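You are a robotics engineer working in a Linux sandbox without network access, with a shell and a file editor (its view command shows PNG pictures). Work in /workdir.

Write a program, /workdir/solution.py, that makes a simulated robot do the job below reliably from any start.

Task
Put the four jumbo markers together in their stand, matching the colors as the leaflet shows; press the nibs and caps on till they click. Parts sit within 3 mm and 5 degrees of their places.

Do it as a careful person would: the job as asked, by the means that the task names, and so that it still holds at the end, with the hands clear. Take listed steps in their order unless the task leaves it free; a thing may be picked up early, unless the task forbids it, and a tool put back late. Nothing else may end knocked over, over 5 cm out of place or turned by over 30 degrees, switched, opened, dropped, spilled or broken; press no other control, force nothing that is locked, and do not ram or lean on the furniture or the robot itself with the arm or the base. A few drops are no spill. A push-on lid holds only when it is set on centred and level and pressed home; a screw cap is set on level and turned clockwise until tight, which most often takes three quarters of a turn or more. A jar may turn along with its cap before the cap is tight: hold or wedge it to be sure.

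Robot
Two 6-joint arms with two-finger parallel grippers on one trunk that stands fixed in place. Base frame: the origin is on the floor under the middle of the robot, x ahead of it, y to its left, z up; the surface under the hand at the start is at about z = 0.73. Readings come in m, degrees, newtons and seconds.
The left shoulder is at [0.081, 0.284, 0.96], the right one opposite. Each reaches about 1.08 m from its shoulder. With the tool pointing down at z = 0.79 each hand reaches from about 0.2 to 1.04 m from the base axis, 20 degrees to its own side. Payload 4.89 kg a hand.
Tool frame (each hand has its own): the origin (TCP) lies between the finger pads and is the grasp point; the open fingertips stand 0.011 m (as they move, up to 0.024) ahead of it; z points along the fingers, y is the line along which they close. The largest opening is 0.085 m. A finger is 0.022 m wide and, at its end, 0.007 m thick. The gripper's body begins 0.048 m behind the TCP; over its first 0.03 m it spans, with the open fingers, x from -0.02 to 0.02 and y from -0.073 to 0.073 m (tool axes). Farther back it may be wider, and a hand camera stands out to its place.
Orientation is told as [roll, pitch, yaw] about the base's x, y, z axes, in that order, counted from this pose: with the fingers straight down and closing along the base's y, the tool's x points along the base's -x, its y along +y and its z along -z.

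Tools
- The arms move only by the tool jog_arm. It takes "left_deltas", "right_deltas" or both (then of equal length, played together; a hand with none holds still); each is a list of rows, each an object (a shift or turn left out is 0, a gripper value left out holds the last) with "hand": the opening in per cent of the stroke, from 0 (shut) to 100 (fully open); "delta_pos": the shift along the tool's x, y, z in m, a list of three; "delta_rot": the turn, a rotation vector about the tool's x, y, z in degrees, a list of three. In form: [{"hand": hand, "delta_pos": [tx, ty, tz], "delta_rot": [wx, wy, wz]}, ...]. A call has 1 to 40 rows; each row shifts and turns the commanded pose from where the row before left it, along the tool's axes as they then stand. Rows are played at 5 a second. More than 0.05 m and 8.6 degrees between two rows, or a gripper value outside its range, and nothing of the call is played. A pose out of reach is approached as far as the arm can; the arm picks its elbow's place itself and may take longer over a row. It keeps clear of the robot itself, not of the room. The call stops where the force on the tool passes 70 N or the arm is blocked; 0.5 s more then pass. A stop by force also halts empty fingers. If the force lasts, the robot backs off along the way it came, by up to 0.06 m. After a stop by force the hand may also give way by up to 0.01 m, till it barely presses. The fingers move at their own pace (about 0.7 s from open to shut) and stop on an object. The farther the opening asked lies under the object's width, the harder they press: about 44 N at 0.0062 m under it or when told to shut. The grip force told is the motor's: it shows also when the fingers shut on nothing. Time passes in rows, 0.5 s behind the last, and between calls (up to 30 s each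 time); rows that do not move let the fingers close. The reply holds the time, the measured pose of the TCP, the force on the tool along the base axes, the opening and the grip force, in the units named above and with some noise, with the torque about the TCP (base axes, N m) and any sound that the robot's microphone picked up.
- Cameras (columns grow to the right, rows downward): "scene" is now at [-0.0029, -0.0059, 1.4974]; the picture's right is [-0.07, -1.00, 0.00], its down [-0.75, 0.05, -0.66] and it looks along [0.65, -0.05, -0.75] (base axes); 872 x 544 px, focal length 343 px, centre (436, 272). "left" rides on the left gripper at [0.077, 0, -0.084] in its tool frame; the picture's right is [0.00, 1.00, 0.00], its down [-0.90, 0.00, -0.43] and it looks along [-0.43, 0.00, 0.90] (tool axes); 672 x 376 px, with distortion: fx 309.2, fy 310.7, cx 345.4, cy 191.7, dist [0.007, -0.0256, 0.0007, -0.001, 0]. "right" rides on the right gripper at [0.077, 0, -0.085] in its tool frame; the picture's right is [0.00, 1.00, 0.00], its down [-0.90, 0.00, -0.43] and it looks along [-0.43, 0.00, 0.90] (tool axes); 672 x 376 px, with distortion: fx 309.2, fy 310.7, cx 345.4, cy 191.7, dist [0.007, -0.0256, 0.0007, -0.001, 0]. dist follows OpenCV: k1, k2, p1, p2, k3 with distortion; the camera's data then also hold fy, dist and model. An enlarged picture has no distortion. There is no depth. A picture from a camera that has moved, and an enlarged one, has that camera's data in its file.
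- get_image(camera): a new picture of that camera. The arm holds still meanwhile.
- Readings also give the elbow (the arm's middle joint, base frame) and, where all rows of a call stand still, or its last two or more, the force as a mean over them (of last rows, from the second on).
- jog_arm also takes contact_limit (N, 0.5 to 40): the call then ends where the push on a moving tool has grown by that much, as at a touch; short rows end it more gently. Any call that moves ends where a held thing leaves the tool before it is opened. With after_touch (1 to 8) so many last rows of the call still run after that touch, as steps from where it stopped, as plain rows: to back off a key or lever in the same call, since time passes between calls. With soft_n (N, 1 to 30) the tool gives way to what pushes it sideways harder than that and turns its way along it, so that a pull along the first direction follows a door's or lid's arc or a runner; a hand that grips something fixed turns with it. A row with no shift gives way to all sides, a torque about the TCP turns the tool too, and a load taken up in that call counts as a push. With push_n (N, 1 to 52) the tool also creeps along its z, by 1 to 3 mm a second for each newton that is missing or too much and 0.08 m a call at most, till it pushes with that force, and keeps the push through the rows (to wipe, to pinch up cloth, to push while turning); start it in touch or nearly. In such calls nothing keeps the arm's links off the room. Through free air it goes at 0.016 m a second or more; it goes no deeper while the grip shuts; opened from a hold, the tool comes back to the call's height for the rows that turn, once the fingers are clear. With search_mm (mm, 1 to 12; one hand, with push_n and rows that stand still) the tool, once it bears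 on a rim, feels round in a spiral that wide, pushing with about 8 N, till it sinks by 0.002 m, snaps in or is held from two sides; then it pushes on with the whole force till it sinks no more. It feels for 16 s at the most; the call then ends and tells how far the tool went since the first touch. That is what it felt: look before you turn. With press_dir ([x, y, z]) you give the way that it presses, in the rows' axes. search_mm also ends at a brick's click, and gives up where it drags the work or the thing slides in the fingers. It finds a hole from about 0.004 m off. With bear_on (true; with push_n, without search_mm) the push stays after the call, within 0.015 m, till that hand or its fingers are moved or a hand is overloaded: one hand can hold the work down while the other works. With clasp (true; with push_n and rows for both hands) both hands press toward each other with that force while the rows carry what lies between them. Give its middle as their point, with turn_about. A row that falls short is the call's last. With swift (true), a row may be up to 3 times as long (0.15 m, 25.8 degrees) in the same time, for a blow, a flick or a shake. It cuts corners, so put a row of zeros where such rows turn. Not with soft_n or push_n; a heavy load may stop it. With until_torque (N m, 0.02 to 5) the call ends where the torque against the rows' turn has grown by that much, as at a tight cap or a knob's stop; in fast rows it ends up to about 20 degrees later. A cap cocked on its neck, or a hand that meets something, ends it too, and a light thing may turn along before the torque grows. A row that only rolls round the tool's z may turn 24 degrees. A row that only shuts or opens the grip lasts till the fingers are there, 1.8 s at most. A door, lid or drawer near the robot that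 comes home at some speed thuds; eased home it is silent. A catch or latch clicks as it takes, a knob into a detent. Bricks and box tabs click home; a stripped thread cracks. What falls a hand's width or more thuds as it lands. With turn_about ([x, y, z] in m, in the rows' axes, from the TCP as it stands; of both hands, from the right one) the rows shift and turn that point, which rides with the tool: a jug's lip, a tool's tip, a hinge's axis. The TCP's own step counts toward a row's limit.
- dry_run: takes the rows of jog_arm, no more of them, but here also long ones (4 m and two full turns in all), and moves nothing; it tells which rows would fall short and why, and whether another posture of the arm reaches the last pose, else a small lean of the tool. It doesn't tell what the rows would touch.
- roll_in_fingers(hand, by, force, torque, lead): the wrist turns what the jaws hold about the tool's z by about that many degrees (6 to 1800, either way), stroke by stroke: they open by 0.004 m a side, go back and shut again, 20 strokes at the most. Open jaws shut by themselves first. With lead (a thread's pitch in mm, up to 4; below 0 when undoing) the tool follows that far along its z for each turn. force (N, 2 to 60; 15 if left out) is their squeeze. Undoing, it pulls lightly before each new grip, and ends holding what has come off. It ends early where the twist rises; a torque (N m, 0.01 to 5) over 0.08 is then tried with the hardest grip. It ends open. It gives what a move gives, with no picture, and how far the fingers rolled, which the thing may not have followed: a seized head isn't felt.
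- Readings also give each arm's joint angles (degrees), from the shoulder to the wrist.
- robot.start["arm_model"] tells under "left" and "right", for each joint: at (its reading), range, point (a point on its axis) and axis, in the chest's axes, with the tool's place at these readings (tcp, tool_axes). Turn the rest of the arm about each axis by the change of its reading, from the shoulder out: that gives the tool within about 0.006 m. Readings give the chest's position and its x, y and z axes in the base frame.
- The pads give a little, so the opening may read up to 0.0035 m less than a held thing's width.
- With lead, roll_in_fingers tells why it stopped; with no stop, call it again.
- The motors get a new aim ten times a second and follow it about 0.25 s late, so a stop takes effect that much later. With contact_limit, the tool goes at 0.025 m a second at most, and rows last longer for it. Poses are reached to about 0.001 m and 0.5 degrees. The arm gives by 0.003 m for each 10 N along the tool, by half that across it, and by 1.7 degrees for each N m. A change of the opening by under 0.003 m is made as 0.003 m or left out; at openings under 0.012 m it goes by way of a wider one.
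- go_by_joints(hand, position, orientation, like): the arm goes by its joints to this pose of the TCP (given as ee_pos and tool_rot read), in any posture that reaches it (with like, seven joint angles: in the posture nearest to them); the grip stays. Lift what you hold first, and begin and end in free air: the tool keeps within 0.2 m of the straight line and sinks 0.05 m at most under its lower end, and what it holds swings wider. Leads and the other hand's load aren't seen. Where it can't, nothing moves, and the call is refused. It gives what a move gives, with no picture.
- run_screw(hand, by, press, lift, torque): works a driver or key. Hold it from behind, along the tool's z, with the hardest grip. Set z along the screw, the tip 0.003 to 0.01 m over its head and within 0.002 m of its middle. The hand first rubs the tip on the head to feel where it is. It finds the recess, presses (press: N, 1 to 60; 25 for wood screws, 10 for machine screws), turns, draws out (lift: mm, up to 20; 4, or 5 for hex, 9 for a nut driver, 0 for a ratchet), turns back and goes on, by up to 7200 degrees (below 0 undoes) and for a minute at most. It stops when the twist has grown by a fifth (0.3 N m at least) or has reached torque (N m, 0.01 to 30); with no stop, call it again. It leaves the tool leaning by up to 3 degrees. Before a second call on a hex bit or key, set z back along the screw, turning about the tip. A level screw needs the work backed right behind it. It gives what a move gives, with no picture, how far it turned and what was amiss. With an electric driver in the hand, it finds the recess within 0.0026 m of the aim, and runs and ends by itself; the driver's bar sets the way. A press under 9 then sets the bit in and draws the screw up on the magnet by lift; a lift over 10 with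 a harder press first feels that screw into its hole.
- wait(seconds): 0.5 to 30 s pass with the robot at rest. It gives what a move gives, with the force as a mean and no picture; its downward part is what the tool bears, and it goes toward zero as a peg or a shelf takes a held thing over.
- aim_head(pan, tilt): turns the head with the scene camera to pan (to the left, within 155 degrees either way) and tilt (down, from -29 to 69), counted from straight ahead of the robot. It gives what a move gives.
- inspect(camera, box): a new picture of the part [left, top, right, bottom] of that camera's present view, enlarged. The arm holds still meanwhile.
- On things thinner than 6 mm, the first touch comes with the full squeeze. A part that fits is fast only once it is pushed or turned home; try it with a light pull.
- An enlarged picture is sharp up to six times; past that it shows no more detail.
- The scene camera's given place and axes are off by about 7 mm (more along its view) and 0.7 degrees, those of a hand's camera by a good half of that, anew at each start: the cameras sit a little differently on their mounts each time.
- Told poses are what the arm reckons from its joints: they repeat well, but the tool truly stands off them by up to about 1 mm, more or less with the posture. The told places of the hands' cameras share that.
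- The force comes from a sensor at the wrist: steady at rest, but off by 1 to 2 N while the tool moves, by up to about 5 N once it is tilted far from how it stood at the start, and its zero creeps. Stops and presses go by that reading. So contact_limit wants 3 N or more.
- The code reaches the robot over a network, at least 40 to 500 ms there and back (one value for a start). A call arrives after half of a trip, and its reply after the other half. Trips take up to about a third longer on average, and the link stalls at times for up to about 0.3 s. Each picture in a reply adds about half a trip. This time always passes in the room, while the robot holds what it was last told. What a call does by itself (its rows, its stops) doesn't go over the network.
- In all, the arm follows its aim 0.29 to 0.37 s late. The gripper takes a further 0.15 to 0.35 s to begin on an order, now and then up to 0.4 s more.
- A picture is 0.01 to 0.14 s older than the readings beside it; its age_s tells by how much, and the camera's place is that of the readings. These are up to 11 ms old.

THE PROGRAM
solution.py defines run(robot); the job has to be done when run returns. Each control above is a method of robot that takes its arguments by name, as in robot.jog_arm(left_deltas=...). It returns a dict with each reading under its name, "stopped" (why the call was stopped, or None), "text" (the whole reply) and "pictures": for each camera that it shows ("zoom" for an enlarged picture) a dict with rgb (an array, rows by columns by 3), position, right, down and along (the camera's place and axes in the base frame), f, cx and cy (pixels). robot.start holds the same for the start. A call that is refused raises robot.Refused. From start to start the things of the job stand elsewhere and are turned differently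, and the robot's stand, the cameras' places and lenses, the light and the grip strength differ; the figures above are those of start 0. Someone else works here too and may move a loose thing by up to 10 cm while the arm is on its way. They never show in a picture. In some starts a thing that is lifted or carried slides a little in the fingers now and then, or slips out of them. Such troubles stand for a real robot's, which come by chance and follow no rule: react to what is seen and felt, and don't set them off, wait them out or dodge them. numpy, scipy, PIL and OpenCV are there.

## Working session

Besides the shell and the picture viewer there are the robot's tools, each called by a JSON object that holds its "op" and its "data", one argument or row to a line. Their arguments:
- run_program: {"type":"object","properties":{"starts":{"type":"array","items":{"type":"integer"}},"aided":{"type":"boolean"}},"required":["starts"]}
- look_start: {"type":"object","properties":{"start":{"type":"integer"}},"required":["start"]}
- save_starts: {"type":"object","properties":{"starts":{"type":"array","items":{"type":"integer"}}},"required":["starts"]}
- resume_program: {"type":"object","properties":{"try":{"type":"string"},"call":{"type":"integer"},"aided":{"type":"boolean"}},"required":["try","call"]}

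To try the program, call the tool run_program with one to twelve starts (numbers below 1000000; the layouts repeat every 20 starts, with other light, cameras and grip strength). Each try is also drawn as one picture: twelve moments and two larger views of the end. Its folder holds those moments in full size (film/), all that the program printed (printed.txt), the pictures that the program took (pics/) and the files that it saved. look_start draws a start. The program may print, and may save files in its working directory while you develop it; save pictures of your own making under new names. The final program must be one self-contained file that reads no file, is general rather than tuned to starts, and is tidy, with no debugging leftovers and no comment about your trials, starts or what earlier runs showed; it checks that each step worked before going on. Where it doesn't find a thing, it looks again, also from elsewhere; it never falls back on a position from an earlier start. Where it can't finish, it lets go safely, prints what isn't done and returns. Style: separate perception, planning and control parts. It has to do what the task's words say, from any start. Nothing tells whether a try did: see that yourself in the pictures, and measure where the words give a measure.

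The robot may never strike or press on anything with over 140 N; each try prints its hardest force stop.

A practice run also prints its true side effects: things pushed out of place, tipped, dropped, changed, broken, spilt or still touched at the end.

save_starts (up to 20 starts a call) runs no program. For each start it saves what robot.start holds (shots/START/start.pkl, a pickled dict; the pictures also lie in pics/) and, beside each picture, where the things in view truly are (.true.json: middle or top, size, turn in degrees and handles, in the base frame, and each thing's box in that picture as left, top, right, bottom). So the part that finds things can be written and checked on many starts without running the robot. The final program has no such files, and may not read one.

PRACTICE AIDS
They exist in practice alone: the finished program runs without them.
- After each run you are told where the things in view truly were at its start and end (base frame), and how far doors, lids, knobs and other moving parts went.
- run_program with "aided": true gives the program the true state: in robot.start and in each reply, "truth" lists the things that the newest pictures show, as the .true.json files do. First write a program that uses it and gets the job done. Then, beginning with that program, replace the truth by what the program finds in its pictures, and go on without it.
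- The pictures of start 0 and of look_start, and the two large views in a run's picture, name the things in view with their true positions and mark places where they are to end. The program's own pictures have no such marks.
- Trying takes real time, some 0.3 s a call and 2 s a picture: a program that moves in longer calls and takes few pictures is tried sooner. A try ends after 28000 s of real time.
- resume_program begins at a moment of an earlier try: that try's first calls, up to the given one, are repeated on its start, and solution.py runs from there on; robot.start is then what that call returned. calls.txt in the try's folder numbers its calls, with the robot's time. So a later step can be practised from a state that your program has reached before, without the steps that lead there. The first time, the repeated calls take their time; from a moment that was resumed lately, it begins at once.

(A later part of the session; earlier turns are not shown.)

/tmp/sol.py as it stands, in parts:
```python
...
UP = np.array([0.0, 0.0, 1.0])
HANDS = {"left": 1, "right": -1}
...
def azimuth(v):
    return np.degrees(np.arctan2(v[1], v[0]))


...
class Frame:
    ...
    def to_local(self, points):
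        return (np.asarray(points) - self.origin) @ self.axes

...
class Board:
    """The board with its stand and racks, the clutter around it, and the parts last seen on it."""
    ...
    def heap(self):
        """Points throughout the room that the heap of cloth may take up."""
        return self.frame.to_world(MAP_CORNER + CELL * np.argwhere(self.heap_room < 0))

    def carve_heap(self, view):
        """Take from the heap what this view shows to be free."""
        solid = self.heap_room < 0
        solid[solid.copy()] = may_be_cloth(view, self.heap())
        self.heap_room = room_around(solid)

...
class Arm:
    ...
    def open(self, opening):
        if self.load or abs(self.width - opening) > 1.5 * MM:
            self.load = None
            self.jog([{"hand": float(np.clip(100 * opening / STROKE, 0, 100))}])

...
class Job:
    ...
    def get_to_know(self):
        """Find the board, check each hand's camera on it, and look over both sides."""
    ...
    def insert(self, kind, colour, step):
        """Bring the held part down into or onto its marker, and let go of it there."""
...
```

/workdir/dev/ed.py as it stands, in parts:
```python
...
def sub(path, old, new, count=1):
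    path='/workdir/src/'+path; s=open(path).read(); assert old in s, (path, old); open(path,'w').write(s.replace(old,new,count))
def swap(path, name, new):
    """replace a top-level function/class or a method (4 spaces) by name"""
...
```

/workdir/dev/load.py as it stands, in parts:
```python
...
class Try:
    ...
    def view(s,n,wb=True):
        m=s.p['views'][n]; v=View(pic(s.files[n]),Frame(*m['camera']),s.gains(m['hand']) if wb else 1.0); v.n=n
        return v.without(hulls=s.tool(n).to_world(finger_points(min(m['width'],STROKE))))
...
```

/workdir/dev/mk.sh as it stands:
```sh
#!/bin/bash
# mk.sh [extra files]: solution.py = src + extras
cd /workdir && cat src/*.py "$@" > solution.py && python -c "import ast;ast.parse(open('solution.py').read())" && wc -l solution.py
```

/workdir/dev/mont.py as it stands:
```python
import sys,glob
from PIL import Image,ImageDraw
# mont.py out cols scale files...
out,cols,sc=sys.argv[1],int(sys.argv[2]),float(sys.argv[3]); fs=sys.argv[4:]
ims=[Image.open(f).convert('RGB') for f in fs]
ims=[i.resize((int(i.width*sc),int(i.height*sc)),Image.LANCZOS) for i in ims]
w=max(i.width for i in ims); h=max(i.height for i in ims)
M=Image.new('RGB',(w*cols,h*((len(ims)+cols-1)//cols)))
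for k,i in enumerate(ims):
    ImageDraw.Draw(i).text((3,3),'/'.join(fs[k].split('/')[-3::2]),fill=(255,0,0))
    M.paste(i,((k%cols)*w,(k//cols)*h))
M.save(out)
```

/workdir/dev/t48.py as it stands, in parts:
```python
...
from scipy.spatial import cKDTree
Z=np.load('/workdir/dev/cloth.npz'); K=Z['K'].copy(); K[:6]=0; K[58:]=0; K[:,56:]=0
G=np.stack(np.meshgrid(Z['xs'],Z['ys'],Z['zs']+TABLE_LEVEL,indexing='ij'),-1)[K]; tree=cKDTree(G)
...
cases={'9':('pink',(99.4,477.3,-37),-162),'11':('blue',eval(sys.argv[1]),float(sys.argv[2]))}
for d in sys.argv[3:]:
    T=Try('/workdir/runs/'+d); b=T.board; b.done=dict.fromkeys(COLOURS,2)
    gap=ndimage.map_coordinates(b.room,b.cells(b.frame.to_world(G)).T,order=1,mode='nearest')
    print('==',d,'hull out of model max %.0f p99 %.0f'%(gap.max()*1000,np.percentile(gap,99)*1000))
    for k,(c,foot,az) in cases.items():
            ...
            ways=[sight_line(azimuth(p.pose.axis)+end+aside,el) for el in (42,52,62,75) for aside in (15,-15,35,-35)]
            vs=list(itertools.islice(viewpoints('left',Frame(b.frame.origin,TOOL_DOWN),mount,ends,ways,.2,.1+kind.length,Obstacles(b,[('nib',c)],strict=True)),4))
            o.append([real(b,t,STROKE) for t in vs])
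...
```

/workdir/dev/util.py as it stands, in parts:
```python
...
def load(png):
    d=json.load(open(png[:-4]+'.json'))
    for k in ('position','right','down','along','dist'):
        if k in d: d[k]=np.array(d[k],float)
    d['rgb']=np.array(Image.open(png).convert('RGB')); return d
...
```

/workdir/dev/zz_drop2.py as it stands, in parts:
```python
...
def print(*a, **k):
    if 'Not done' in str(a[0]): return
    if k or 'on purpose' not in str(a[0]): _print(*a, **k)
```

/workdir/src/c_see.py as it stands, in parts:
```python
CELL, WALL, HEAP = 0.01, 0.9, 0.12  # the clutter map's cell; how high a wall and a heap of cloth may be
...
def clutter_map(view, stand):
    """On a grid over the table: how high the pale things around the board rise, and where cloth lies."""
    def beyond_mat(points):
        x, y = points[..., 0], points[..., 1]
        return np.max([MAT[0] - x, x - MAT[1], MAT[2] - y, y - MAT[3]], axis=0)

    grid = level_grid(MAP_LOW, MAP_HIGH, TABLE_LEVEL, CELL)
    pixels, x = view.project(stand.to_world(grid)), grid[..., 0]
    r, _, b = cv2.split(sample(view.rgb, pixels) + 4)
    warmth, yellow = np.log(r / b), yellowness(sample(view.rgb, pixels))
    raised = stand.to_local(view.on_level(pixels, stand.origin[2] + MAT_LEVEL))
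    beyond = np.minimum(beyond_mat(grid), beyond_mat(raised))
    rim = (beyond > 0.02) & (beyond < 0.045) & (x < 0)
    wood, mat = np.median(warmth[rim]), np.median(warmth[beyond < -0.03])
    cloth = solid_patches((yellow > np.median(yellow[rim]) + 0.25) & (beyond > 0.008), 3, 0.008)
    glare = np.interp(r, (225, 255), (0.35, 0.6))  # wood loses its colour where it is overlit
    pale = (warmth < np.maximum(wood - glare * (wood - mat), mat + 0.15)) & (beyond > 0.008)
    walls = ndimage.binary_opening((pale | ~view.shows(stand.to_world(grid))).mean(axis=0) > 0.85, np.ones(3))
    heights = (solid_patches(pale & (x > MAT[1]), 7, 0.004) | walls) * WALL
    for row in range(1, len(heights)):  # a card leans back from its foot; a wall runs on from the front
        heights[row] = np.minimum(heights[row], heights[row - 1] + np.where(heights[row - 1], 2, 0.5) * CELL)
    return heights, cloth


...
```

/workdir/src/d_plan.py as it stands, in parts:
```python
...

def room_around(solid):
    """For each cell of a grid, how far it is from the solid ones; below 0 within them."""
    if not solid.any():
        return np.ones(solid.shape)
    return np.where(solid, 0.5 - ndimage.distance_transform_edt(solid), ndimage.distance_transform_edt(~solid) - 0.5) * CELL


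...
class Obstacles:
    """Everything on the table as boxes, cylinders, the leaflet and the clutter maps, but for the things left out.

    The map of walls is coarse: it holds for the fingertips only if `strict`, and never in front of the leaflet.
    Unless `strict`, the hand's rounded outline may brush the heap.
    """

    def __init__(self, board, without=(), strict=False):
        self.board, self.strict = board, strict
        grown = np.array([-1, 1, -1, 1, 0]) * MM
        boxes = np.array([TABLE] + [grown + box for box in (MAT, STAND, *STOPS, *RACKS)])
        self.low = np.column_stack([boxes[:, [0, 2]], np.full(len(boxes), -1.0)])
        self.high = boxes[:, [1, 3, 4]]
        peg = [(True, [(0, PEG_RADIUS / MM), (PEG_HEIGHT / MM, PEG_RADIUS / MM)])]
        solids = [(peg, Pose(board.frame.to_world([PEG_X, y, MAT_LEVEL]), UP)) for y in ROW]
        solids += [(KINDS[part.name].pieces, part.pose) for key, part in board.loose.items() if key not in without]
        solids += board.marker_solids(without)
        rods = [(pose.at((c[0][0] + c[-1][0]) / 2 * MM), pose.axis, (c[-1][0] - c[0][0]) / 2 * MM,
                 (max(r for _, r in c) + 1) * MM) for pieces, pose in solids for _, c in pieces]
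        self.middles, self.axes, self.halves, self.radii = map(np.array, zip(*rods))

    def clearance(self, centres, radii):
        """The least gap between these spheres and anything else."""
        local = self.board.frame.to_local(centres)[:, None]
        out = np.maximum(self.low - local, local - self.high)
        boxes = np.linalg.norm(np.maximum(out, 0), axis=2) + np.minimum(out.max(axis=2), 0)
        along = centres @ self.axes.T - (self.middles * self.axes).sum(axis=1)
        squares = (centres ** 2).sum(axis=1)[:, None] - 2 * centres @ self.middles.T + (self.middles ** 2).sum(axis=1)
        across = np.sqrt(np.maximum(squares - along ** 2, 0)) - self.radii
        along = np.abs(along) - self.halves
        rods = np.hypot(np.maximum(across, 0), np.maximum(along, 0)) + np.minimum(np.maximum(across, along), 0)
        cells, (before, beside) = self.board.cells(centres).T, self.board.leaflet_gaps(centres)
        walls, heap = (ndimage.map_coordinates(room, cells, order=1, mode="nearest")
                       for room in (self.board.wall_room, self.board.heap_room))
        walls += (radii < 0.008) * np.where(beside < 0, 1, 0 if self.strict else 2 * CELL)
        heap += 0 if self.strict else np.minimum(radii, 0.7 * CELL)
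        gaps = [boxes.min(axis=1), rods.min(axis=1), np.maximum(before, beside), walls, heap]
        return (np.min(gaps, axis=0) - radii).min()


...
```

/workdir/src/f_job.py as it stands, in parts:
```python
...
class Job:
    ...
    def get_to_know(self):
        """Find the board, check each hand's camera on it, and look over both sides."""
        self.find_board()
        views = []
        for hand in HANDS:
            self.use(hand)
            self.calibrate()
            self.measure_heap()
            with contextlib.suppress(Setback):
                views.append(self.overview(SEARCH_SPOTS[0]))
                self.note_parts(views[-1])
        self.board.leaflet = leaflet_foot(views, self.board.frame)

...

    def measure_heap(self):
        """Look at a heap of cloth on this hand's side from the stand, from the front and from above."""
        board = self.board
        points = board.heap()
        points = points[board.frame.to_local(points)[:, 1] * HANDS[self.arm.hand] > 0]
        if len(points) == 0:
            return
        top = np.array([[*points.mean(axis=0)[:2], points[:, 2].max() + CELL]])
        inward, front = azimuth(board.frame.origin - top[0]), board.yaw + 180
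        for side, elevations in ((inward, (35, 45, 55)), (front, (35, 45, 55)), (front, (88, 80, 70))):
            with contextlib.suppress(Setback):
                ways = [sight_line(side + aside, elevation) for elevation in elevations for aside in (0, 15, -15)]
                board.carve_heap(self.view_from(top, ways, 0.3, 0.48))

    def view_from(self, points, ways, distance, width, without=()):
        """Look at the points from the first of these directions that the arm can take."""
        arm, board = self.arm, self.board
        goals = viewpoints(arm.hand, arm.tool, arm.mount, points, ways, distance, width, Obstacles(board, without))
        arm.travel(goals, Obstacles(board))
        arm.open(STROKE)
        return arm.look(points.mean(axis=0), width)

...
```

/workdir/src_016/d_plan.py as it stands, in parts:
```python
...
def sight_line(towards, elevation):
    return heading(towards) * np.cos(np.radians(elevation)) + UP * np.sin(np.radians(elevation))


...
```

View /tmp/m.png

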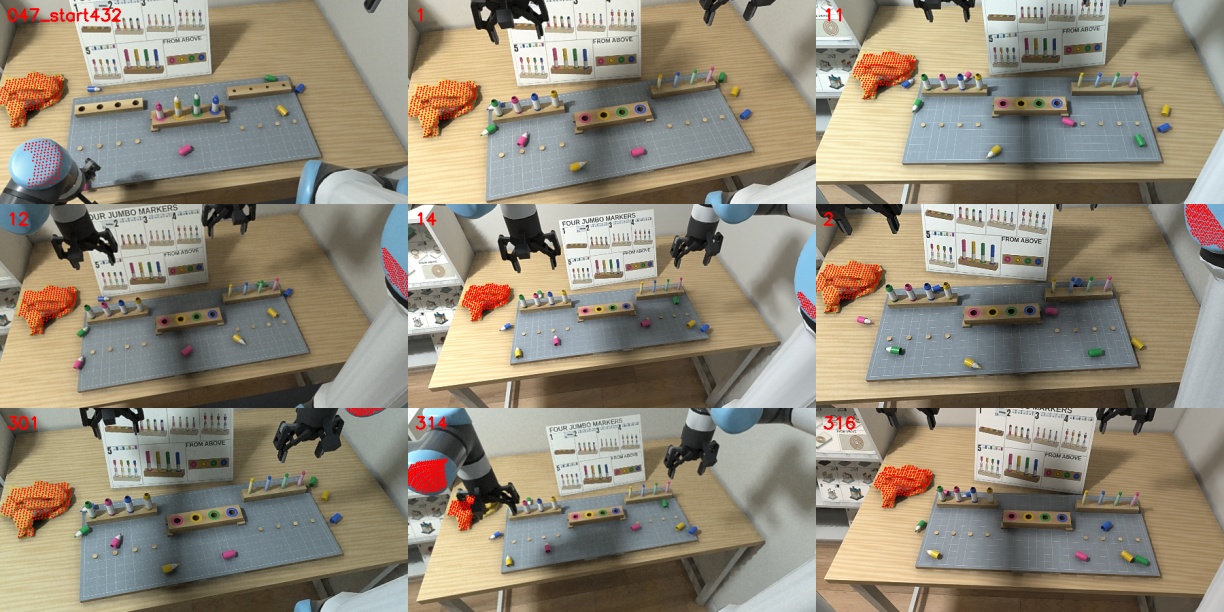

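```bash
cd /workdir; python - <<'E'
import sys; sys.path.insert(0,'/workdir/dev')
from ed import *
sub('c_see.py','''(yellow > np.median(yellow[rim]) + 0.25) & (beyond > 0.008), 3''','''(yellow > np.median(yellow[rim]) + 0.25) & (warmth > wood) & (beyond > 0.008), 3''')
swap('d_plan.py','room_around','''def room_around(solid):
    """For each cell of a grid, how far it is from the solid ones; below 0 within them."""
    outside, inside = (ndimage.distance_transform_edt(cells) - 0.5 for cells in (~solid, solid))
    return np.where(solid, -inside, outside) * CELL if solid.any() else np.ones(solid.shape)
''')
E
python dev/t49.py 2>&1 | head -1 | cut -c1-900
cat > dev/zz_cloth.py <<'E'


def _work(self):
    self.get_to_know()
    _pickle.dump(self.board.heap_room, open('heap.pkl', 'wb'))
Job.work = _work
E
dev/mk.sh dev/z_debug.py dev/zz_cloth.py; python dev/lint.py 2>&1 | tail -5
```

```text
[(0, 303), (0, 316), (0, 322), (0, 317), (0, 317), (0, 338), (0, 343), (0, 343), (0, 329), (0, 323), (126, 319), (0, 320), (0, 329), (0, 321), (0, 329), (0, 332), (0, 314), (0, 336), (0, 323), (0, 323), (0, 341), (0, 332), (0, 302), (0, 344), (0, 321), (0, 340), (0, 344), (0, 351), (0, 313), (0, 345), (0, 317), (0, 368), (0, 329), (164, 331), (0, 344), (0, 316), (0, 326), (0, 324), (2, 350), (0, 331), (0, 332), (0, 327), (0, 350), (0, 329), (0, 347), (0, 145), (0, 327), (0, 335), (0, 326), (0, 333), (0, 318), (0, 321), (17, 327), (0, 317), (2, 327), (0, 304), (0, 335), (0, 311), (0, 318), (0, 327), (0, 334), (0, 318), (0, 330), (0, 344), (0, 321), (0, 329), (0, 317), (0, 316), (0, 351), (0, 333), (0, 326), (0, 323), (0, 322), (0, 335), (0, 316), (0, 319)]
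2070 solution.py
2044 _wrap(Setback, '__init__', None, lambda s, *a: _log('noway' if isinstance(s, NoWay) else 'SETBACK', *a[:not isinstance(s, NoWay)]))
2045 _wrap(Arm, 'touch_point', lambda r, arm, rest, level: _log(' rim', (r - arm.load.held.moved_by(arm.tool).foot) * 1000, 'foot', _b(arm.load.held.moved_by(arm.tool).foot)))
2054 _pickle.dump(dict(views=_D['views'], orient=_D.get('orient'), board=j.board and (j.board.frame.origin, j.board.frame.axes, j.board.slots)), open('dbg.pkl', 'wb'))
2056 _wrap(Job, 'nudge', lambda r, job, p: (_deep(-1)(), _log(' rolled', r)), lambda job, p: (_deep(1)(), _log(' roll_out', _ps(p.pose))))
2057 _wrap(None, 'leaflet_foot', lambda r, *a: (_log('leaflet', None if r is None else _b(r)[:, :2].ravel()), _D.update(leaflet=r)))
```

{"op": "run_program", "data": {
  "starts": [449,431],
  "aided": true
}}

```text
start 449: the program ran to its end; ended at 85 s after 51 calls; force stops 0; side effects: none; picture: runs/052_start449/film.png
truly, at the start (base frame, m): pink jumbo barrel middle [0.685, 0.228, 0.789], turned -90.0 degrees; pink ink core middle [0.685, -0.374, 0.791], turned -90.0 degrees; yellow jumbo barrel middle [0.685, 0.116, 0.789], turned -90.0 degrees; yellow ink core middle [0.685, -0.206, 0.791], turned -90.0 degrees; green jumbo barrel middle [0.685, 0.284, 0.789], turned -90.0 degrees; green ink core middle [0.685, -0.318, 0.791], turned -90.0 degrees; blue jumbo barrel middle [0.685, 0.172, 0.789], turned -90.0 degrees; blue ink core middle [0.685, -0.262, 0.791], turned -90.0 degrees; pink jumbo nib middle [0.69, 0.425, 0.74], turned -72.0 degrees; pink jumbo cap middle [0.637, -0.218, 0.757], turned 37.0 degrees; yellow jumbo nib middle [0.554, -0.029, 0.757], turned -63.0 degrees; yellow jumbo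 cap middle [0.585, -0.397, 0.757], turned 42.0 degrees; green jumbo nib middle [0.592, 0.246, 0.757], turned -6.0 degrees; green jumbo cap middle [0.632, -0.407, 0.757], turned -81.0 degrees; blue jumbo nib middle [0.612, 0.194, 0.757], turned -32.0 degrees; blue jumbo cap middle [0.737, -0.338, 0.757], turned 92.0 degrees
truly, at the end (base frame, m): pink jumbo barrel middle [0.685, 0.228, 0.789], turned -90.0 degrees; pink ink core middle [0.685, -0.374, 0.791], turned -90.0 degrees; yellow jumbo barrel middle [0.685, 0.116, 0.789], turned -90.0 degrees; yellow ink core middle [0.685, -0.206, 0.791], turned -90.0 degrees; green jumbo barrel middle [0.685, 0.284, 0.789], turned -90.0 degrees; green ink core middle [0.685, -0.318, 0.791], turned -90.0 degrees; blue jumbo barrel middle [0.685, 0.172, 0.789], turned -90.0 degrees; blue ink core middle [0.685, -0.262, 0.791], turned -90.0 degrees; pink jumbo nib middle [0.69, 0.425, 0.74], turned -72.0 degrees; pink jumbo cap middle [0.637, -0.218, 0.757], turned 37.0 degrees; yellow jumbo nib middle [0.554, -0.029, 0.757], turned -63.0 degrees; yellow jumbo cap middle [0.585, -0.397, 0.757], turned 42.0 degrees; green jumbo nib middle [0.592, 0.246, 0.757], turned -6.0 degrees; green jumbo cap middle [0.632, -0.407, 0.757], turned -81.0 degrees; blue jumbo nib middle [0.612, 0.194, 0.757], turned -32.0 degrees; blue jumbo cap middle [0.737, -0.338, 0.757], turned 92.0 degrees
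Not done: pink barrel, yellow barrel, green barrel, blue barrel, pink core, yellow core, green core, blue core, pink nib, yellow nib, green nib, blue nib, pink cap, yellow cap, green cap, blue cap.

start 431: the program ran to its end; ended at 88 s after 57 calls; force stops 0; side effects: none; picture: runs/052_start431/film.png
truly, at the start (base frame, m): pink jumbo barrel middle [0.585, 0.228, 0.789], turned -90.0 degrees; pink ink core middle [0.585, -0.374, 0.791], turned -90.0 degrees; yellow jumbo barrel middle [0.585, 0.116, 0.789], turned -90.0 degrees; yellow ink core middle [0.585, -0.206, 0.791], turned -90.0 degrees; green jumbo barrel middle [0.585, 0.284, 0.789], turned -90.0 degrees; green ink core middle [0.585, -0.318, 0.791], turned -90.0 degrees; blue jumbo barrel middle [0.585, 0.172, 0.789], turned -90.0 degrees; blue ink core middle [0.585, -0.262, 0.791], turned -90.0 degrees; pink jumbo nib middle [0.64, 0.171, 0.757], turned 151.0 degrees; pink jumbo cap middle [0.459, -0.16, 0.757], turned -99.0 degrees; yellow jumbo nib middle [0.355, 0.067, 0.757], turned 132.0 degrees; yellow jumbo cap middle [0.509, -0.481, 0.74], turned 60.0 degrees; green jumbo nib middle [0.521, 0.318, 0.757], turned 163.0 degrees; green jumbo cap middle [0.391, -0.363, 0.757], turned -167.0 degrees; blue jumbo nib middle [0.636, 0.369, 0.74], turned -134.0 degrees; blue jumbo cap middle [0.445, -0.456, 0.74], turned -154.0 degrees
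truly, at the end (base frame, m): pink jumbo barrel middle [0.585, 0.228, 0.789], turned -90.0 degrees; pink ink core middle [0.585, -0.374, 0.791], turned -90.0 degrees; yellow jumbo barrel middle [0.585, 0.116, 0.789], turned -90.0 degrees; yellow ink core middle [0.585, -0.206, 0.791], turned -90.0 degrees; green jumbo barrel middle [0.585, 0.284, 0.789], turned -90.0 degrees; green ink core middle [0.585, -0.318, 0.791], turned -90.0 degrees; blue jumbo barrel middle [0.585, 0.172, 0.789], turned -90.0 degrees; blue ink core middle [0.585, -0.262, 0.791], turned -90.0 degrees; pink jumbo nib middle [0.64, 0.171, 0.757], turned 151.0 degrees; pink jumbo cap middle [0.459, -0.16, 0.757], turned -99.0 degrees; yellow jumbo nib middle [0.355, 0.067, 0.757], turned 132.0 degrees; yellow jumbo cap middle [0.509, -0.481, 0.74], turned 60.0 degrees; green jumbo nib middle [0.521, 0.318, 0.757], turned 163.0 degrees; green jumbo cap middle [0.391, -0.363, 0.757], turned -167.0 degrees; blue jumbo nib middle [0.636, 0.369, 0.74], turned -134.0 degrees; blue jumbo cap middle [0.445, -0.456, 0.74], turned -154.0 degrees
Not done: pink barrel, yellow barrel, green barrel, blue barrel, pink core, yellow core, green core, blue core, pink nib, yellow nib, green nib, blue nib, pink cap, yellow cap, green cap, blue cap.
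```

```bash
cd /workdir; cut -c1-140 runs/052_start449/log.txt | grep -v noway; grep carved runs/052_start431/log.txt; python dev/mont.py /tmp/m.png 3 0.6 runs/052_start4*/o_*heap.jpg; sed -i "s|b.done=dict.fromkeys(COLOURS,2)|b.done=dict.fromkeys(COLOURS,2); b.heap_room=pickle.load(open(T.d+'/heap.pkl','rb')); b.leaflet=b.frame.to_world([(.192,-.172,TABLE_LEVEL),(.205,.249,TABLE_LEVEL)])|; s|b.room,|b.heap_room,|; s|,strict=True)),4|)),4|" dev/t48.py; python dev/t48.py '(102.9,431.2,-37)' -44 052_start449 052_start431
```

```text
   5.8 #4    board [621. -58. 777.] 0.6820603931726481
  14.3 #9    gains 1.03 0.98
  28.9 #19   cal [4, 4, 4, 4] [ 85.9  -4.8 -88.2] [614.4 -44.9 777.3] res 0.07
  33.5 #22   carved 22 2843
  37.6 #25   carved 25 2225
  43.0 #28   carved 28 1887
  47.5 #31    seen 31 pba 0.83; pni 0.95; yba 0.94; gba 0.89; gni 0.95; bba 0.84; bni 0.98
  59.5 #36   gains 1.02 0.97
  74.2 #46   cal [4, 4, 4, 4] [ 76.2   2.1 -78. ] [614.8 -44.6 776.3] res 0.09
  78.4 #49    seen 49 pca 0.86; pco 0.97; yca 1.00; yni 0.83; yco 0.90; gca 1.00; gco 1.00; bca 0.94; bco 0.97
  78.4 #49   leaflet [ 190.3 -173.   205.9  250. ]
  84.4 #51   end cpu 9
  40.5 #28   carved 28 2674
  44.6 #31   carved 31 2144
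  48.9 #34   carved 34 1898
== 052_start449 hull out of model max 7 p99 3
9 views [[60, 60, 60, 66], []]
   strict True direct [] other 0 []
   strict False direct [] other 7 [(20, 24, 0, -45, -7, 11), (20, 24, 0, -45, -7, 13), (20, 24, 0, -45, -7, 14)]
   nudge []
11 views [[35, 45, 57, 30], [14, 24, 53, 19]]
   strict True direct [] other 0 []
   strict False direct [] other 10 [(20, 0, 180, -25, -13, 0), (20, 0, 0, 25, 13, 0), (20, 0, 180, -25, -13, 0)]
   nudge []
== 052_start431 hull out of model max 8 p99 2
9 views [[60, 60, 60, 66], [37]]
   strict True direct [] other 6 [(20, 24, 180, 25, 0, 5), (20, 24, 180, 25, 0, 7), (20, 24, 180, 25, 0, 7)]
   strict False direct [] other 13 [(20, 24, 180, 25, 0, 5), (20, 24, 180, 25, 0, 7), (20, 24, 180, 25, 0, 7)]
   nudge []
11 views [[35, 45, 57, 30], [12, 24, 32, 54]]
   strict True direct [] other 18 [(48, 24, -90, -12, 0.0, 16), (48, 24, -90, -12, 0.0, 12), (48, 24, -90, -12, 0.0, 19)]
   strict False direct [] other 24 [(48, 24, -90, -12, 0.0, 16), (48, 24, -90, -12, 0.0, 12), (48, 24, -90, -12, 0.0, 19)]
   nudge [(-1, np.float64(0.004), 0.0, 90, 9), (-1, np.float64(0.004), 0.0, -90, 9)]
```

View /tmp/m.png

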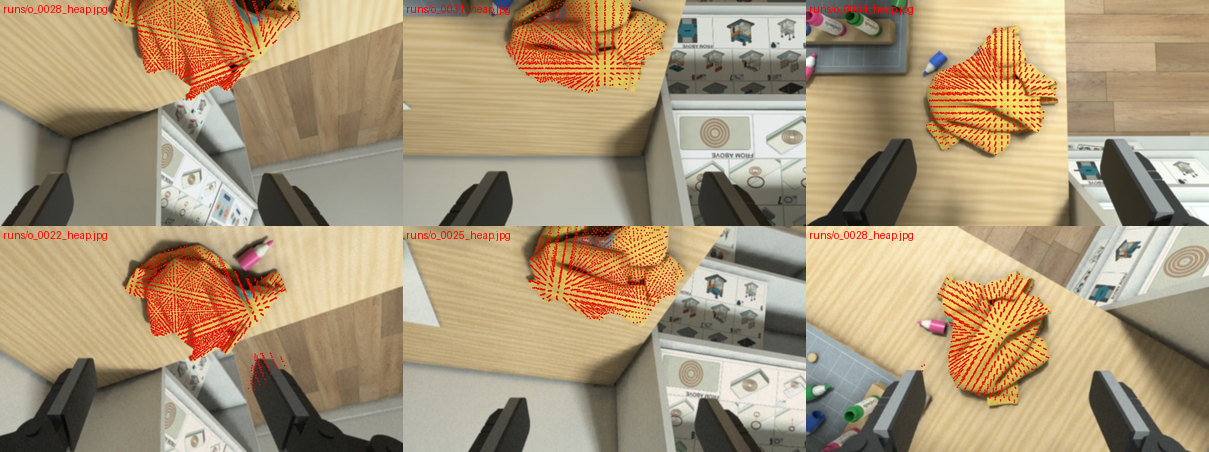

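```bash
cd /workdir; python - <<'E'
s=open('/workdir/dev/t48.py').read()
s=s.replace("for d in sys.argv[3:]:\n    T=Try('/workdir/runs/'+d); b=T.board;","for d in sys.argv[3:]:\n    T=Try('/workdir/runs/'+d.split(':')[0]); b=T.board;")
s=s.replace("b.heap_room=pickle.load(open(T.d+'/heap.pkl','rb'));","[b.carve_heap(T.view(int(n))) for n in d.split(':')[1:]];")
s=s.replace("print('==',d,","print('==',d,len(b.heap()),round(K.sum()/8),")
open('/workdir/dev/t48.py','w').write(s)
E
python dev/t48.py '(102.9,431.2,-37)' -44 050_start449:58:55:43 050_start449:58:55:43:52 050_start449:58:55:43:52:46:49 | cut -c1-200
```

```text
== 050_start449:58:55:43 1771 1544 hull out of model max 5 p99 2
9 views [[60, 60, 60, 66], [15, 22, 17, 16]]
   strict True direct [] other 5 [(20, 24, 180, 0, 13, 0), (20, 24, 0, 0, -13, 0), (20, 24, 180, 0, 13, 1)]
   strict False direct [] other 19 [(20, 24, 180, 0, 7, -2), (20, 24, 0, 0, -7, -2), (20, 24, 0, -45, -7, 11)]
   nudge []
11 views [[35, 45, 57, 30], [14, 24, 32, 54]]
   strict True direct [] other 36 [(48, 24, 90, 0, 0.0, 3), (48, 24, 90, 0, 0.0, 6), (48, 24, -90, 0, 0.0, 3)]
   strict False direct [] other 42 [(48, 24, 90, 0, 0.0, 3), (48, 24, 90, 0, 0.0, 6), (48, 24, 90, 0, 0.0, 0)]
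   nudge [(-1, np.float64(0.004), 0.0, 90, 9), (-1, np.float64(0.004), 0.0, -90, 9)]
== 050_start449:58:55:43:52 1700 1544 hull out of model max 5 p99 2
9 views [[60, 60, 60, 66], [15, 22, 17, 16]]
   strict True direct [] other 13 [(20, 24, 180, 25, 0, 7), (20, 18, 0, -45, -7, 7), (20, 18, 0, -45, -7, 9)]
   strict False direct [] other 38 [(20, 24, 180, 0, 0, -5), (20, 24, 180, 0, 0, -5), (20, 24, 180, 0, 0, -5)]
   nudge []
11 views [[35, 45, 57, 30], [26, 12, 14, 24]]
   strict True direct [] other 36 [(48, 24, 90, 0, 0.0, 3), (48, 24, 90, 0, 0.0, 6), (48, 24, -90, 0, 0.0, 3)]
   strict False direct [] other 42 [(48, 24, 90, 0, 0.0, 3), (48, 24, 90, 0, 0.0, 6), (48, 24, 90, 0, 0.0, 0)]
   nudge [(-1, np.float64(0.004), 0.0, 90, 9), (-1, np.float64(0.004), 0.0, -90, 9)]
== 050_start449:58:55:43:52:46:49 1684 1544 hull out of model max 6 p99 2
9 views [[60, 60, 60, 66], [15, 22, 17, 16]]
   strict True direct [(6, -45, 4), (6, -45, 6)] other 31 [(20, 18, 180, 25, 0, 2), (20, 18, 180, 25, 0, 2), (20, 24, 180, 25, 0, 5)]
   strict False direct [(6, -45, 4), (6, -45, 6)] other 67 [(20, 18, 180, 25, 0, 2), (20, 18, 180, 25, 0, 2), (20, 24, 180, 0, 0, -5)]
   nudge []
11 views [[35, 45, 57, 30], [26, 12, 14, 24]]
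   strict True direct [] other 36 [(48, 24, 90, 0, 0.0, 3), (48, 24, 90, 0, 0.0, 6), (48, 24, -90, 0, 0.0, 3)]
   strict False direct [] other 42 [(48, 24, 90, 0, 0.0, 3), (48, 24, 90, 0, 0.0, 6), (48, 24, 90, 0, 0.0, 0)]
   nudge [(-1, np.float64(0.004), 0.0, 90, 9), (-1, np.float64(0.004), 0.0, -90, 9)]
```

```bash
cd /workdir; python - <<'E'
import sys; sys.path.insert(0,'/workdir/dev')
from ed import *
sub('d_plan.py','''        heap += 0 if self.strict else np.minimum(radii, 0.7 * CELL)
''','''        heap += np.minimum(radii, (0.8 if self.strict else 1.5) * CELL) if self.with_heap else 1
''')
sub('d_plan.py','''        self.board, self.strict = board, strict
''','''        self.board, self.strict, self.with_heap = board, strict, "heap" not in without
''')
sub('d_plan.py','''    Unless `strict`, the hand's rounded outline may brush the heap.
''','''    The hand's outline above the fingers and the heap's are both drawn wide, so those two may overlap a little.
''')
swap('f_job.py','measure_heap','''    def measure_heap(self):
        """Look at a heap of cloth on this hand's side from the stand, from the front and from above."""
        board = self.board
        points = board.heap()
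        points = points[board.frame.to_local(points)[:, 1] * HANDS[self.arm.hand] > 0]
        if len(points) == 0:
            return
        middle, front = points.mean(axis=0, keepdims=True) - 0.03 * UP, board.yaw + 180
        inward = azimuth(board.frame.origin - middle[0])
        for side, elevation in ((inward + 15, 60), (inward, 35), (front, 35), (front, 88), (front, 70)):
            ways = [sight_line(side + aside, elevation + rise) for rise in (0, 10, -10) for aside in (0, 15, -15)]
            with contextlib.suppress(Setback):
                board.carve_heap(self.view_from(middle, ways, 0.38, 0.55, ["heap"]))
''')
E
sed -n '/def measure_heap/,/def view_from/p' src/f_job.py | head -5;  python dev/t48.py '(102.9,431.2,-37)' -44 050_start449:58:55:43:52 050_start449:58:55:43:52:46 | cut -c1-200
```

```text
    def measure_heap(self):
        """Look at a heap of cloth on this hand's side from the stand, from the front and from above."""
        board = self.board
        points = board.heap()
        points = points[board.frame.to_local(points)[:, 1] * HANDS[self.arm.hand] > 0]
== 050_start449:58:55:43:52 1700 1544 hull out of model max 5 p99 2
9 views [[60, 60, 60, 66], [15, 22, 17, 16]]
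   strict True direct [] other 31 [(20, 24, 180, 0, 0, -5), (20, 24, 180, 0, 0, -5), (20, 24, 180, 0, 0, -5)]
   strict False direct [] other 38 [(20, 24, 180, 0, 0, -5), (20, 24, 180, 0, 0, -5), (20, 24, 180, 0, 0, -5)]
   nudge [(1, np.float64(0.004), 0.0, 90, -13), (1, np.float64(0.004), 0.0, -90, -13)]
11 views [[35, 45, 57, 30], [26, 12, 14, 24]]
   strict True direct [] other 42 [(48, 24, 90, 0, 0.0, 3), (48, 24, 90, 0, 0.0, 6), (48, 24, 90, 0, 0.0, 0)]
   strict False direct [] other 60 [(48, 24, 90, 0, 0.0, 3), (48, 24, 90, 0, 0.0, 6), (48, 24, 90, 0, 0.0, 0)]
   nudge [(-1, np.float64(0.004), 0.0, 90, 9), (-1, np.float64(0.004), 0.0, -90, 9)]
== 050_start449:58:55:43:52:46 1687 1544 hull out of model max 5 p99 2
9 views [[60, 60, 60, 66], [15, 22, 17, 16]]
   strict True direct [(6, -45, 4), (6, -45, 6)] other 60 [(20, 18, 180, 25, 0, 2), (20, 18, 180, 0, 0, -9), (20, 18, 180, 25, 0, 2)]
   strict False direct [(6, -45, 4), (6, -45, 6)] other 86 [(20, 18, 180, 0, 0, -10), (20, 18, 180, 0, 0, -9), (20, 18, 180, 25, 0, 2)]
   nudge [(1, np.float64(0.004), 0.0, 90, -13), (1, np.float64(0.004), 0.0, -90, -13)]
11 views [[35, 45, 57, 30], [26, 12, 14, 24]]
   strict True direct [] other 42 [(48, 24, 90, 0, 0.0, 3), (48, 24, 90, 0, 0.0, 6), (48, 24, 90, 0, 0.0, 0)]
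   strict False direct [] other 60 [(48, 24, 90, 0, 0.0, 3), (48, 24, 90, 0, 0.0, 6), (48, 24, 90, 0, 0.0, 0)]
   nudge [(-1, np.float64(0.004), 0.0, 90, 9), (-1, np.float64(0.004), 0.0, -90, 9)]
```

```bash
cd /workdir
dev/mk.sh dev/z_debug.py
```

```text
2064 solution.py
```

{"op": "run_program", "data": {
  "starts": [449,431,448],
  "aided": true
}}

```text
start 449: the program ran to its end; ended at 1384 s after 783 calls; force stops 0; side effects: none; picture: runs/053_start449/film.png
truly, at the start (base frame, m): pink jumbo barrel middle [0.685, 0.228, 0.789], turned -90.0 degrees; pink ink core middle [0.685, -0.374, 0.791], turned -90.0 degrees; yellow jumbo barrel middle [0.685, 0.116, 0.789], turned -90.0 degrees; yellow ink core middle [0.685, -0.206, 0.791], turned -90.0 degrees; green jumbo barrel middle [0.685, 0.284, 0.789], turned -90.0 degrees; green ink core middle [0.685, -0.318, 0.791], turned -90.0 degrees; blue jumbo barrel middle [0.685, 0.172, 0.789], turned -90.0 degrees; blue ink core middle [0.685, -0.262, 0.791], turned -90.0 degrees; pink jumbo nib middle [0.69, 0.425, 0.74], turned -72.0 degrees; pink jumbo cap middle [0.637, -0.218, 0.757], turned 37.0 degrees; yellow jumbo nib middle [0.554, -0.029, 0.757], turned -63.0 degrees; yellow jumbo cap middle [0.585, -0.397, 0.757], turned 42.0 degrees; green jumbo nib middle [0.592, 0.246, 0.757], turned -6.0 degrees; green jumbo cap middle [0.632, -0.407, 0.757], turned -81.0 degrees; blue jumbo nib middle [0.612, 0.194, 0.757], turned -32.0 degrees; blue jumbo cap middle [0.737, -0.338, 0.757], turned 92.0 degrees
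truly, at the end (base frame, m): pink jumbo barrel middle [0.615, 0.039, 0.794], turned -90.0 degrees; yellow jumbo barrel middle [0.615, -0.018, 0.794], turned -89.0 degrees; yellow ink core middle [0.615, -0.017, 0.804], turned -88.0 degrees; green jumbo barrel middle [0.614, -0.073, 0.794], turned -90.0 degrees; blue jumbo barrel middle [0.614, -0.129, 0.794], turned -90.0 degrees; blue ink core middle [0.614, -0.129, 0.804], turned -89.0 degrees; pink jumbo nib middle [0.615, 0.039, 0.854], turned 64.0 degrees; pink jumbo cap middle [0.615, 0.039, 0.871], turned -170.0 degrees; yellow jumbo nib middle [0.615, -0.018, 0.854], turned 178.0 degrees; yellow jumbo cap middle [0.615, -0.018, 0.871], turned -168.0 degrees; green jumbo nib middle [0.614, -0.073, 0.854], turned 162.0 degrees; green jumbo cap middle [0.614, -0.073, 0.871], turned 166.0 degrees; blue jumbo nib middle [0.614, -0.129, 0.854], turned 169.0 degrees; blue jumbo cap middle [0.614, -0.129, 0.871], turned -168.0 degrees
green nib: it isn't where it was seen before
All four markers are put together.

start 431: the program ran to its end; ended at 1447 s after 858 calls; force stops 0; side effects: none; picture: runs/053_start431/film.png
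truly, at the start (base frame, m): pink jumbo barrel middle [0.585, 0.228, 0.789], turned -90.0 degrees; pink ink core middle [0.585, -0.374, 0.791], turned -90.0 degrees; yellow jumbo barrel middle [0.585, 0.116, 0.789], turned -90.0 degrees; yellow ink core middle [0.585, -0.206, 0.791], turned -90.0 degrees; green jumbo barrel middle [0.585, 0.284, 0.789], turned -90.0 degrees; green ink core middle [0.585, -0.318, 0.791], turned -90.0 degrees; blue jumbo barrel middle [0.585, 0.172, 0.789], turned -90.0 degrees; blue ink core middle [0.585, -0.262, 0.791], turned -90.0 degrees; pink jumbo nib middle [0.64, 0.171, 0.757], turned 151.0 degrees; pink jumbo cap middle [0.459, -0.16, 0.757], turned -99.0 degrees; yellow jumbo nib middle [0.355, 0.067, 0.757], turned 132.0 degrees; yellow jumbo cap middle [0.509, -0.481, 0.74], turned 60.0 degrees; green jumbo nib middle [0.521, 0.318, 0.757], turned 163.0 degrees; green jumbo cap middle [0.391, -0.363, 0.757], turned -167.0 degrees; blue jumbo nib middle [0.636, 0.369, 0.74], turned -134.0 degrees; blue jumbo cap middle [0.445, -0.456, 0.74], turned -154.0 degrees
truly, at the end (base frame, m): pink jumbo barrel middle [0.514, 0.038, 0.794], turned -92.0 degrees; yellow jumbo barrel middle [0.514, -0.018, 0.794], turned -91.0 degrees; green jumbo barrel middle [0.514, -0.073, 0.794], turned -90.0 degrees; blue jumbo barrel middle [0.514, -0.13, 0.794], turned -90.0 degrees; pink jumbo nib middle [0.514, 0.038, 0.854], turned -170.0 degrees; pink jumbo cap middle [0.514, 0.038, 0.871], turned 165.0 degrees; yellow jumbo nib middle [0.514, -0.018, 0.854], turned -171.0 degrees; yellow jumbo cap middle [0.514, -0.018, 0.871], turned -71.0 degrees; green jumbo nib middle [0.514, -0.073, 0.854], turned -172.0 degrees; green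 jumbo cap middle [0.514, -0.073, 0.871], turned 178.0 degrees; blue jumbo nib middle [0.514, -0.13, 0.854], turned -69.0 degrees; blue jumbo cap middle [0.514, -0.13, 0.871], turned 134.0 degrees
All four markers are put together.

start 448: the program ran to its end; ended at 1106 s after 717 calls; force stops 0; side effects: none; picture: runs/053_start448/film.png
truly, at the start (base frame, m): pink jumbo barrel middle [0.585, 0.178, 0.789], turned -90.0 degrees; pink ink core middle [0.585, -0.424, 0.791], turned -90.0 degrees; yellow jumbo barrel middle [0.585, 0.066, 0.789], turned -90.0 degrees; yellow ink core middle [0.585, -0.256, 0.791], turned -90.0 degrees; green jumbo barrel middle [0.585, 0.234, 0.789], turned -90.0 degrees; green ink core middle [0.585, -0.368, 0.791], turned -90.0 degrees; blue jumbo barrel middle [0.585, 0.122, 0.789], turned -90.0 degrees; blue ink core middle [0.585, -0.312, 0.791], turned -90.0 degrees; pink jumbo nib middle [0.536, 0.128, 0.757], turned -98.0 degrees; pink jumbo cap middle [0.532, -0.248, 0.757], turned -107.0 degrees; yellow jumbo nib middle [0.401, 0.01, 0.757], turned -162.0 degrees; yellow jumbo cap middle [0.407, -0.408, 0.757], turned -54.0 degrees; green jumbo nib middle [0.413, 0.106, 0.757], turned 50.0 degrees; green jumbo cap middle [0.48, -0.508, 0.74], turned 45.0 degrees; blue jumbo nib middle [0.429, 0.224, 0.757], turned -37.0 degrees; blue jumbo cap middle [0.359, -0.312, 0.757], turned -97.0 degrees
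truly, at the end (base frame, m): pink jumbo barrel middle [0.514, -0.011, 0.794], turned -90.0 degrees; yellow jumbo barrel middle [0.514, -0.067, 0.794], turned -87.0 degrees; yellow ink core middle [0.514, -0.067, 0.804], turned -92.0 degrees; green jumbo barrel middle [0.515, -0.124, 0.794], turned -90.0 degrees; blue jumbo barrel middle [0.514, -0.179, 0.794], turned -90.0 degrees; blue ink core middle [0.514, -0.179, 0.804], turned -91.0 degrees; pink jumbo nib middle [0.514, -0.011, 0.854], turned 162.0 degrees; pink jumbo cap middle [0.514, -0.011, 0.871], turned 166.0 degrees; yellow jumbo nib middle [0.514, -0.067, 0.854], turned 170.0 degrees; yellow jumbo cap middle [0.514, -0.067, 0.871], turned 170.0 degrees; green jumbo nib middle [0.515, -0.124, 0.854], turned -171.0 degrees; green jumbo cap middle [0.515, -0.124, 0.871], turned -180.0 degrees; blue jumbo nib middle [0.514, -0.179, 0.854], turned 170.0 degrees; blue jumbo cap middle [0.514, -0.179, 0.871], turned 170.0 degrees
All four markers are put together.
```

```bash
cd /workdir; cat > dev/part.sh <<'E'
#!/bin/bash
# part.sh try "colour name": compact log of that part's tries
awk -v k="== $2" '/== /{on=index($0,k)>0} on' /workdir/runs/$1/log.txt | grep -v "seen \|!! wrong\|noway" | grep -v "^ *[0-9.]* #[0-9]* *[lr] \[\|  ease\|  feed" | tr -s ' ' | cut -c1-${3:-170}
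E
chmod +x dev/part.sh; grep carved runs/053_*/log.txt | cut -c1-70; dev/part.sh 053_start449 "pink nib"; dev/part.sh 053_start431 "blue nib"; python dev/mont.py /tmp/m.png 4 0.45 runs/053_start449/o_*heap.jpg runs/053_start449/film/{00,11}* runs/053_start431/film/{00,11}*
```

```text
runs/053_start431/log.txt:  33.3 #22   carved 22 3094
runs/053_start431/log.txt:  36.7 #25   carved 25 2222
runs/053_start431/log.txt:  40.6 #28   carved 28 1783
runs/053_start431/log.txt:  44.3 #31   carved 31 1695
runs/053_start431/log.txt:  47.5 #34   carved 34 1682
runs/053_start448/log.txt:  28.8 #22   carved 22 3310
runs/053_start448/log.txt:  31.8 #25   carved 25 2386
runs/053_start448/log.txt:  35.2 #28   carved 28 2096
runs/053_start448/log.txt:  38.6 #31   carved 31 1876
runs/053_start448/log.txt:  41.2 #34   carved 34 1849
runs/053_start449/log.txt:  33.7 #22   carved 22 3134
runs/053_start449/log.txt:  37.3 #25   carved 25 2280
runs/053_start449/log.txt:  42.3 #28   carved 28 1800
runs/053_start449/log.txt:  46.2 #31   carved 31 1677
runs/053_start449/log.txt:  49.5 #34   carved 34 1664
 564.8 #333 == pink nib 0
 580.9 #341 orient pink nib [ 98.1 477. -37. ] az -162 lean 90.2 0.93 err [-0.7 -0. -0.1] tilt 90 
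 591.6 #344 pick left w 20 play 14 h 18 yaw 180 tilt 25 roll 0
 591.6 #345 refine 345 [ 98.8 477.5 -36.9] az -162 lean 90.4 moved [0.7 0.5 0.1] 1.00 err [ 0. 0.4 -0.1] tilt 90
 604.3 #351 picked w 20.0 g 46
 625.3 #359 laid down
 636.9 #366 orient pink nib [-148. 220.1 -19.4] az 0 lean 90.3 0.99 err [-0.6 0.3 0.4] tilt 90 
 643.2 #369 pick left w 20 play 14 h 12 yaw 0 tilt -45 roll 0.0
 643.2 #370 refine 370 [-147.1 220.5 -19.4] az 1 lean 90.1 moved [0.8 0.4 0.1] 0.99 err [0.2 0.7 0.6] tilt 90
 656.0 #376 picked w 19.6 g 47
 660.5 #379 held 379 foot change [0.5 0.1 0.1] axis [ 0.1 0.1 -0. ] 1.00 err [-0.2 -0.4 0.7] tilt 1
 663.1 #381 target 381 [-0.4 84. 60.3] change [-0.5 0.2 0.8] lean [-0.2 1.2] 0.88
 703.0 #405 seating 402 [-0.7 83.5 -0. ] lean [-0.2 0.3] proud 0.47 true (-0.0, 0)
 930.5 #572 == blue nib 0
 943.1 #578 orient blue nib [102.7 431.2 -36.7] az -44 lean 90.2 0.93 err [ 0.4 -0. 0.2] tilt 90 
 950.8 #581 pick left w 48 play 14 h 24 yaw 90 tilt 0 roll 0.0
 950.8 #582 refine 582 [103. 431.2 -36.9] az -44 lean 90.0 moved [ 0.3 -0. -0.1] 0.98 err [ 0.7 -0.1 0.1] tilt 90
 964.0 #588 picked w 47.6 g 42
 987.3 #600 laid down
1001.6 #607 orient blue nib [-148.5 220.2 -20.2] az 0 lean 89.9 1.00 err [ 0.5 -0.6 -0.1] tilt 90 
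1008.0 #610 pick left w 20 play 14 h 12 yaw 0 tilt -45 roll 0.0
1008.0 #611 refine 611 [-149. 220.1 -20.2] az 0 lean 89.4 moved [-0.5 -0.1 0.1] 0.99 err [-0. -0.8 0. ] tilt 90
1020.4 #617 picked w 19.6 g 42
1024.6 #620 held 620 foot change [ 0.5 -0.2 0.4] axis [-1. -0.5 -0. ] 0.99 err [ 0.6 -0.2 1.3] tilt 1
1027.1 #622 target 622 [ -0.2 -84.3 60.6] change [0.9 0.3 0.6] lean [-0.1 -0. ] 0.94
1065.2 #646 seating 643 [ -0.6 -84.8 0.5] lean [-0.3 -0.6] proud 0.47 true (-0.0, 0)
```

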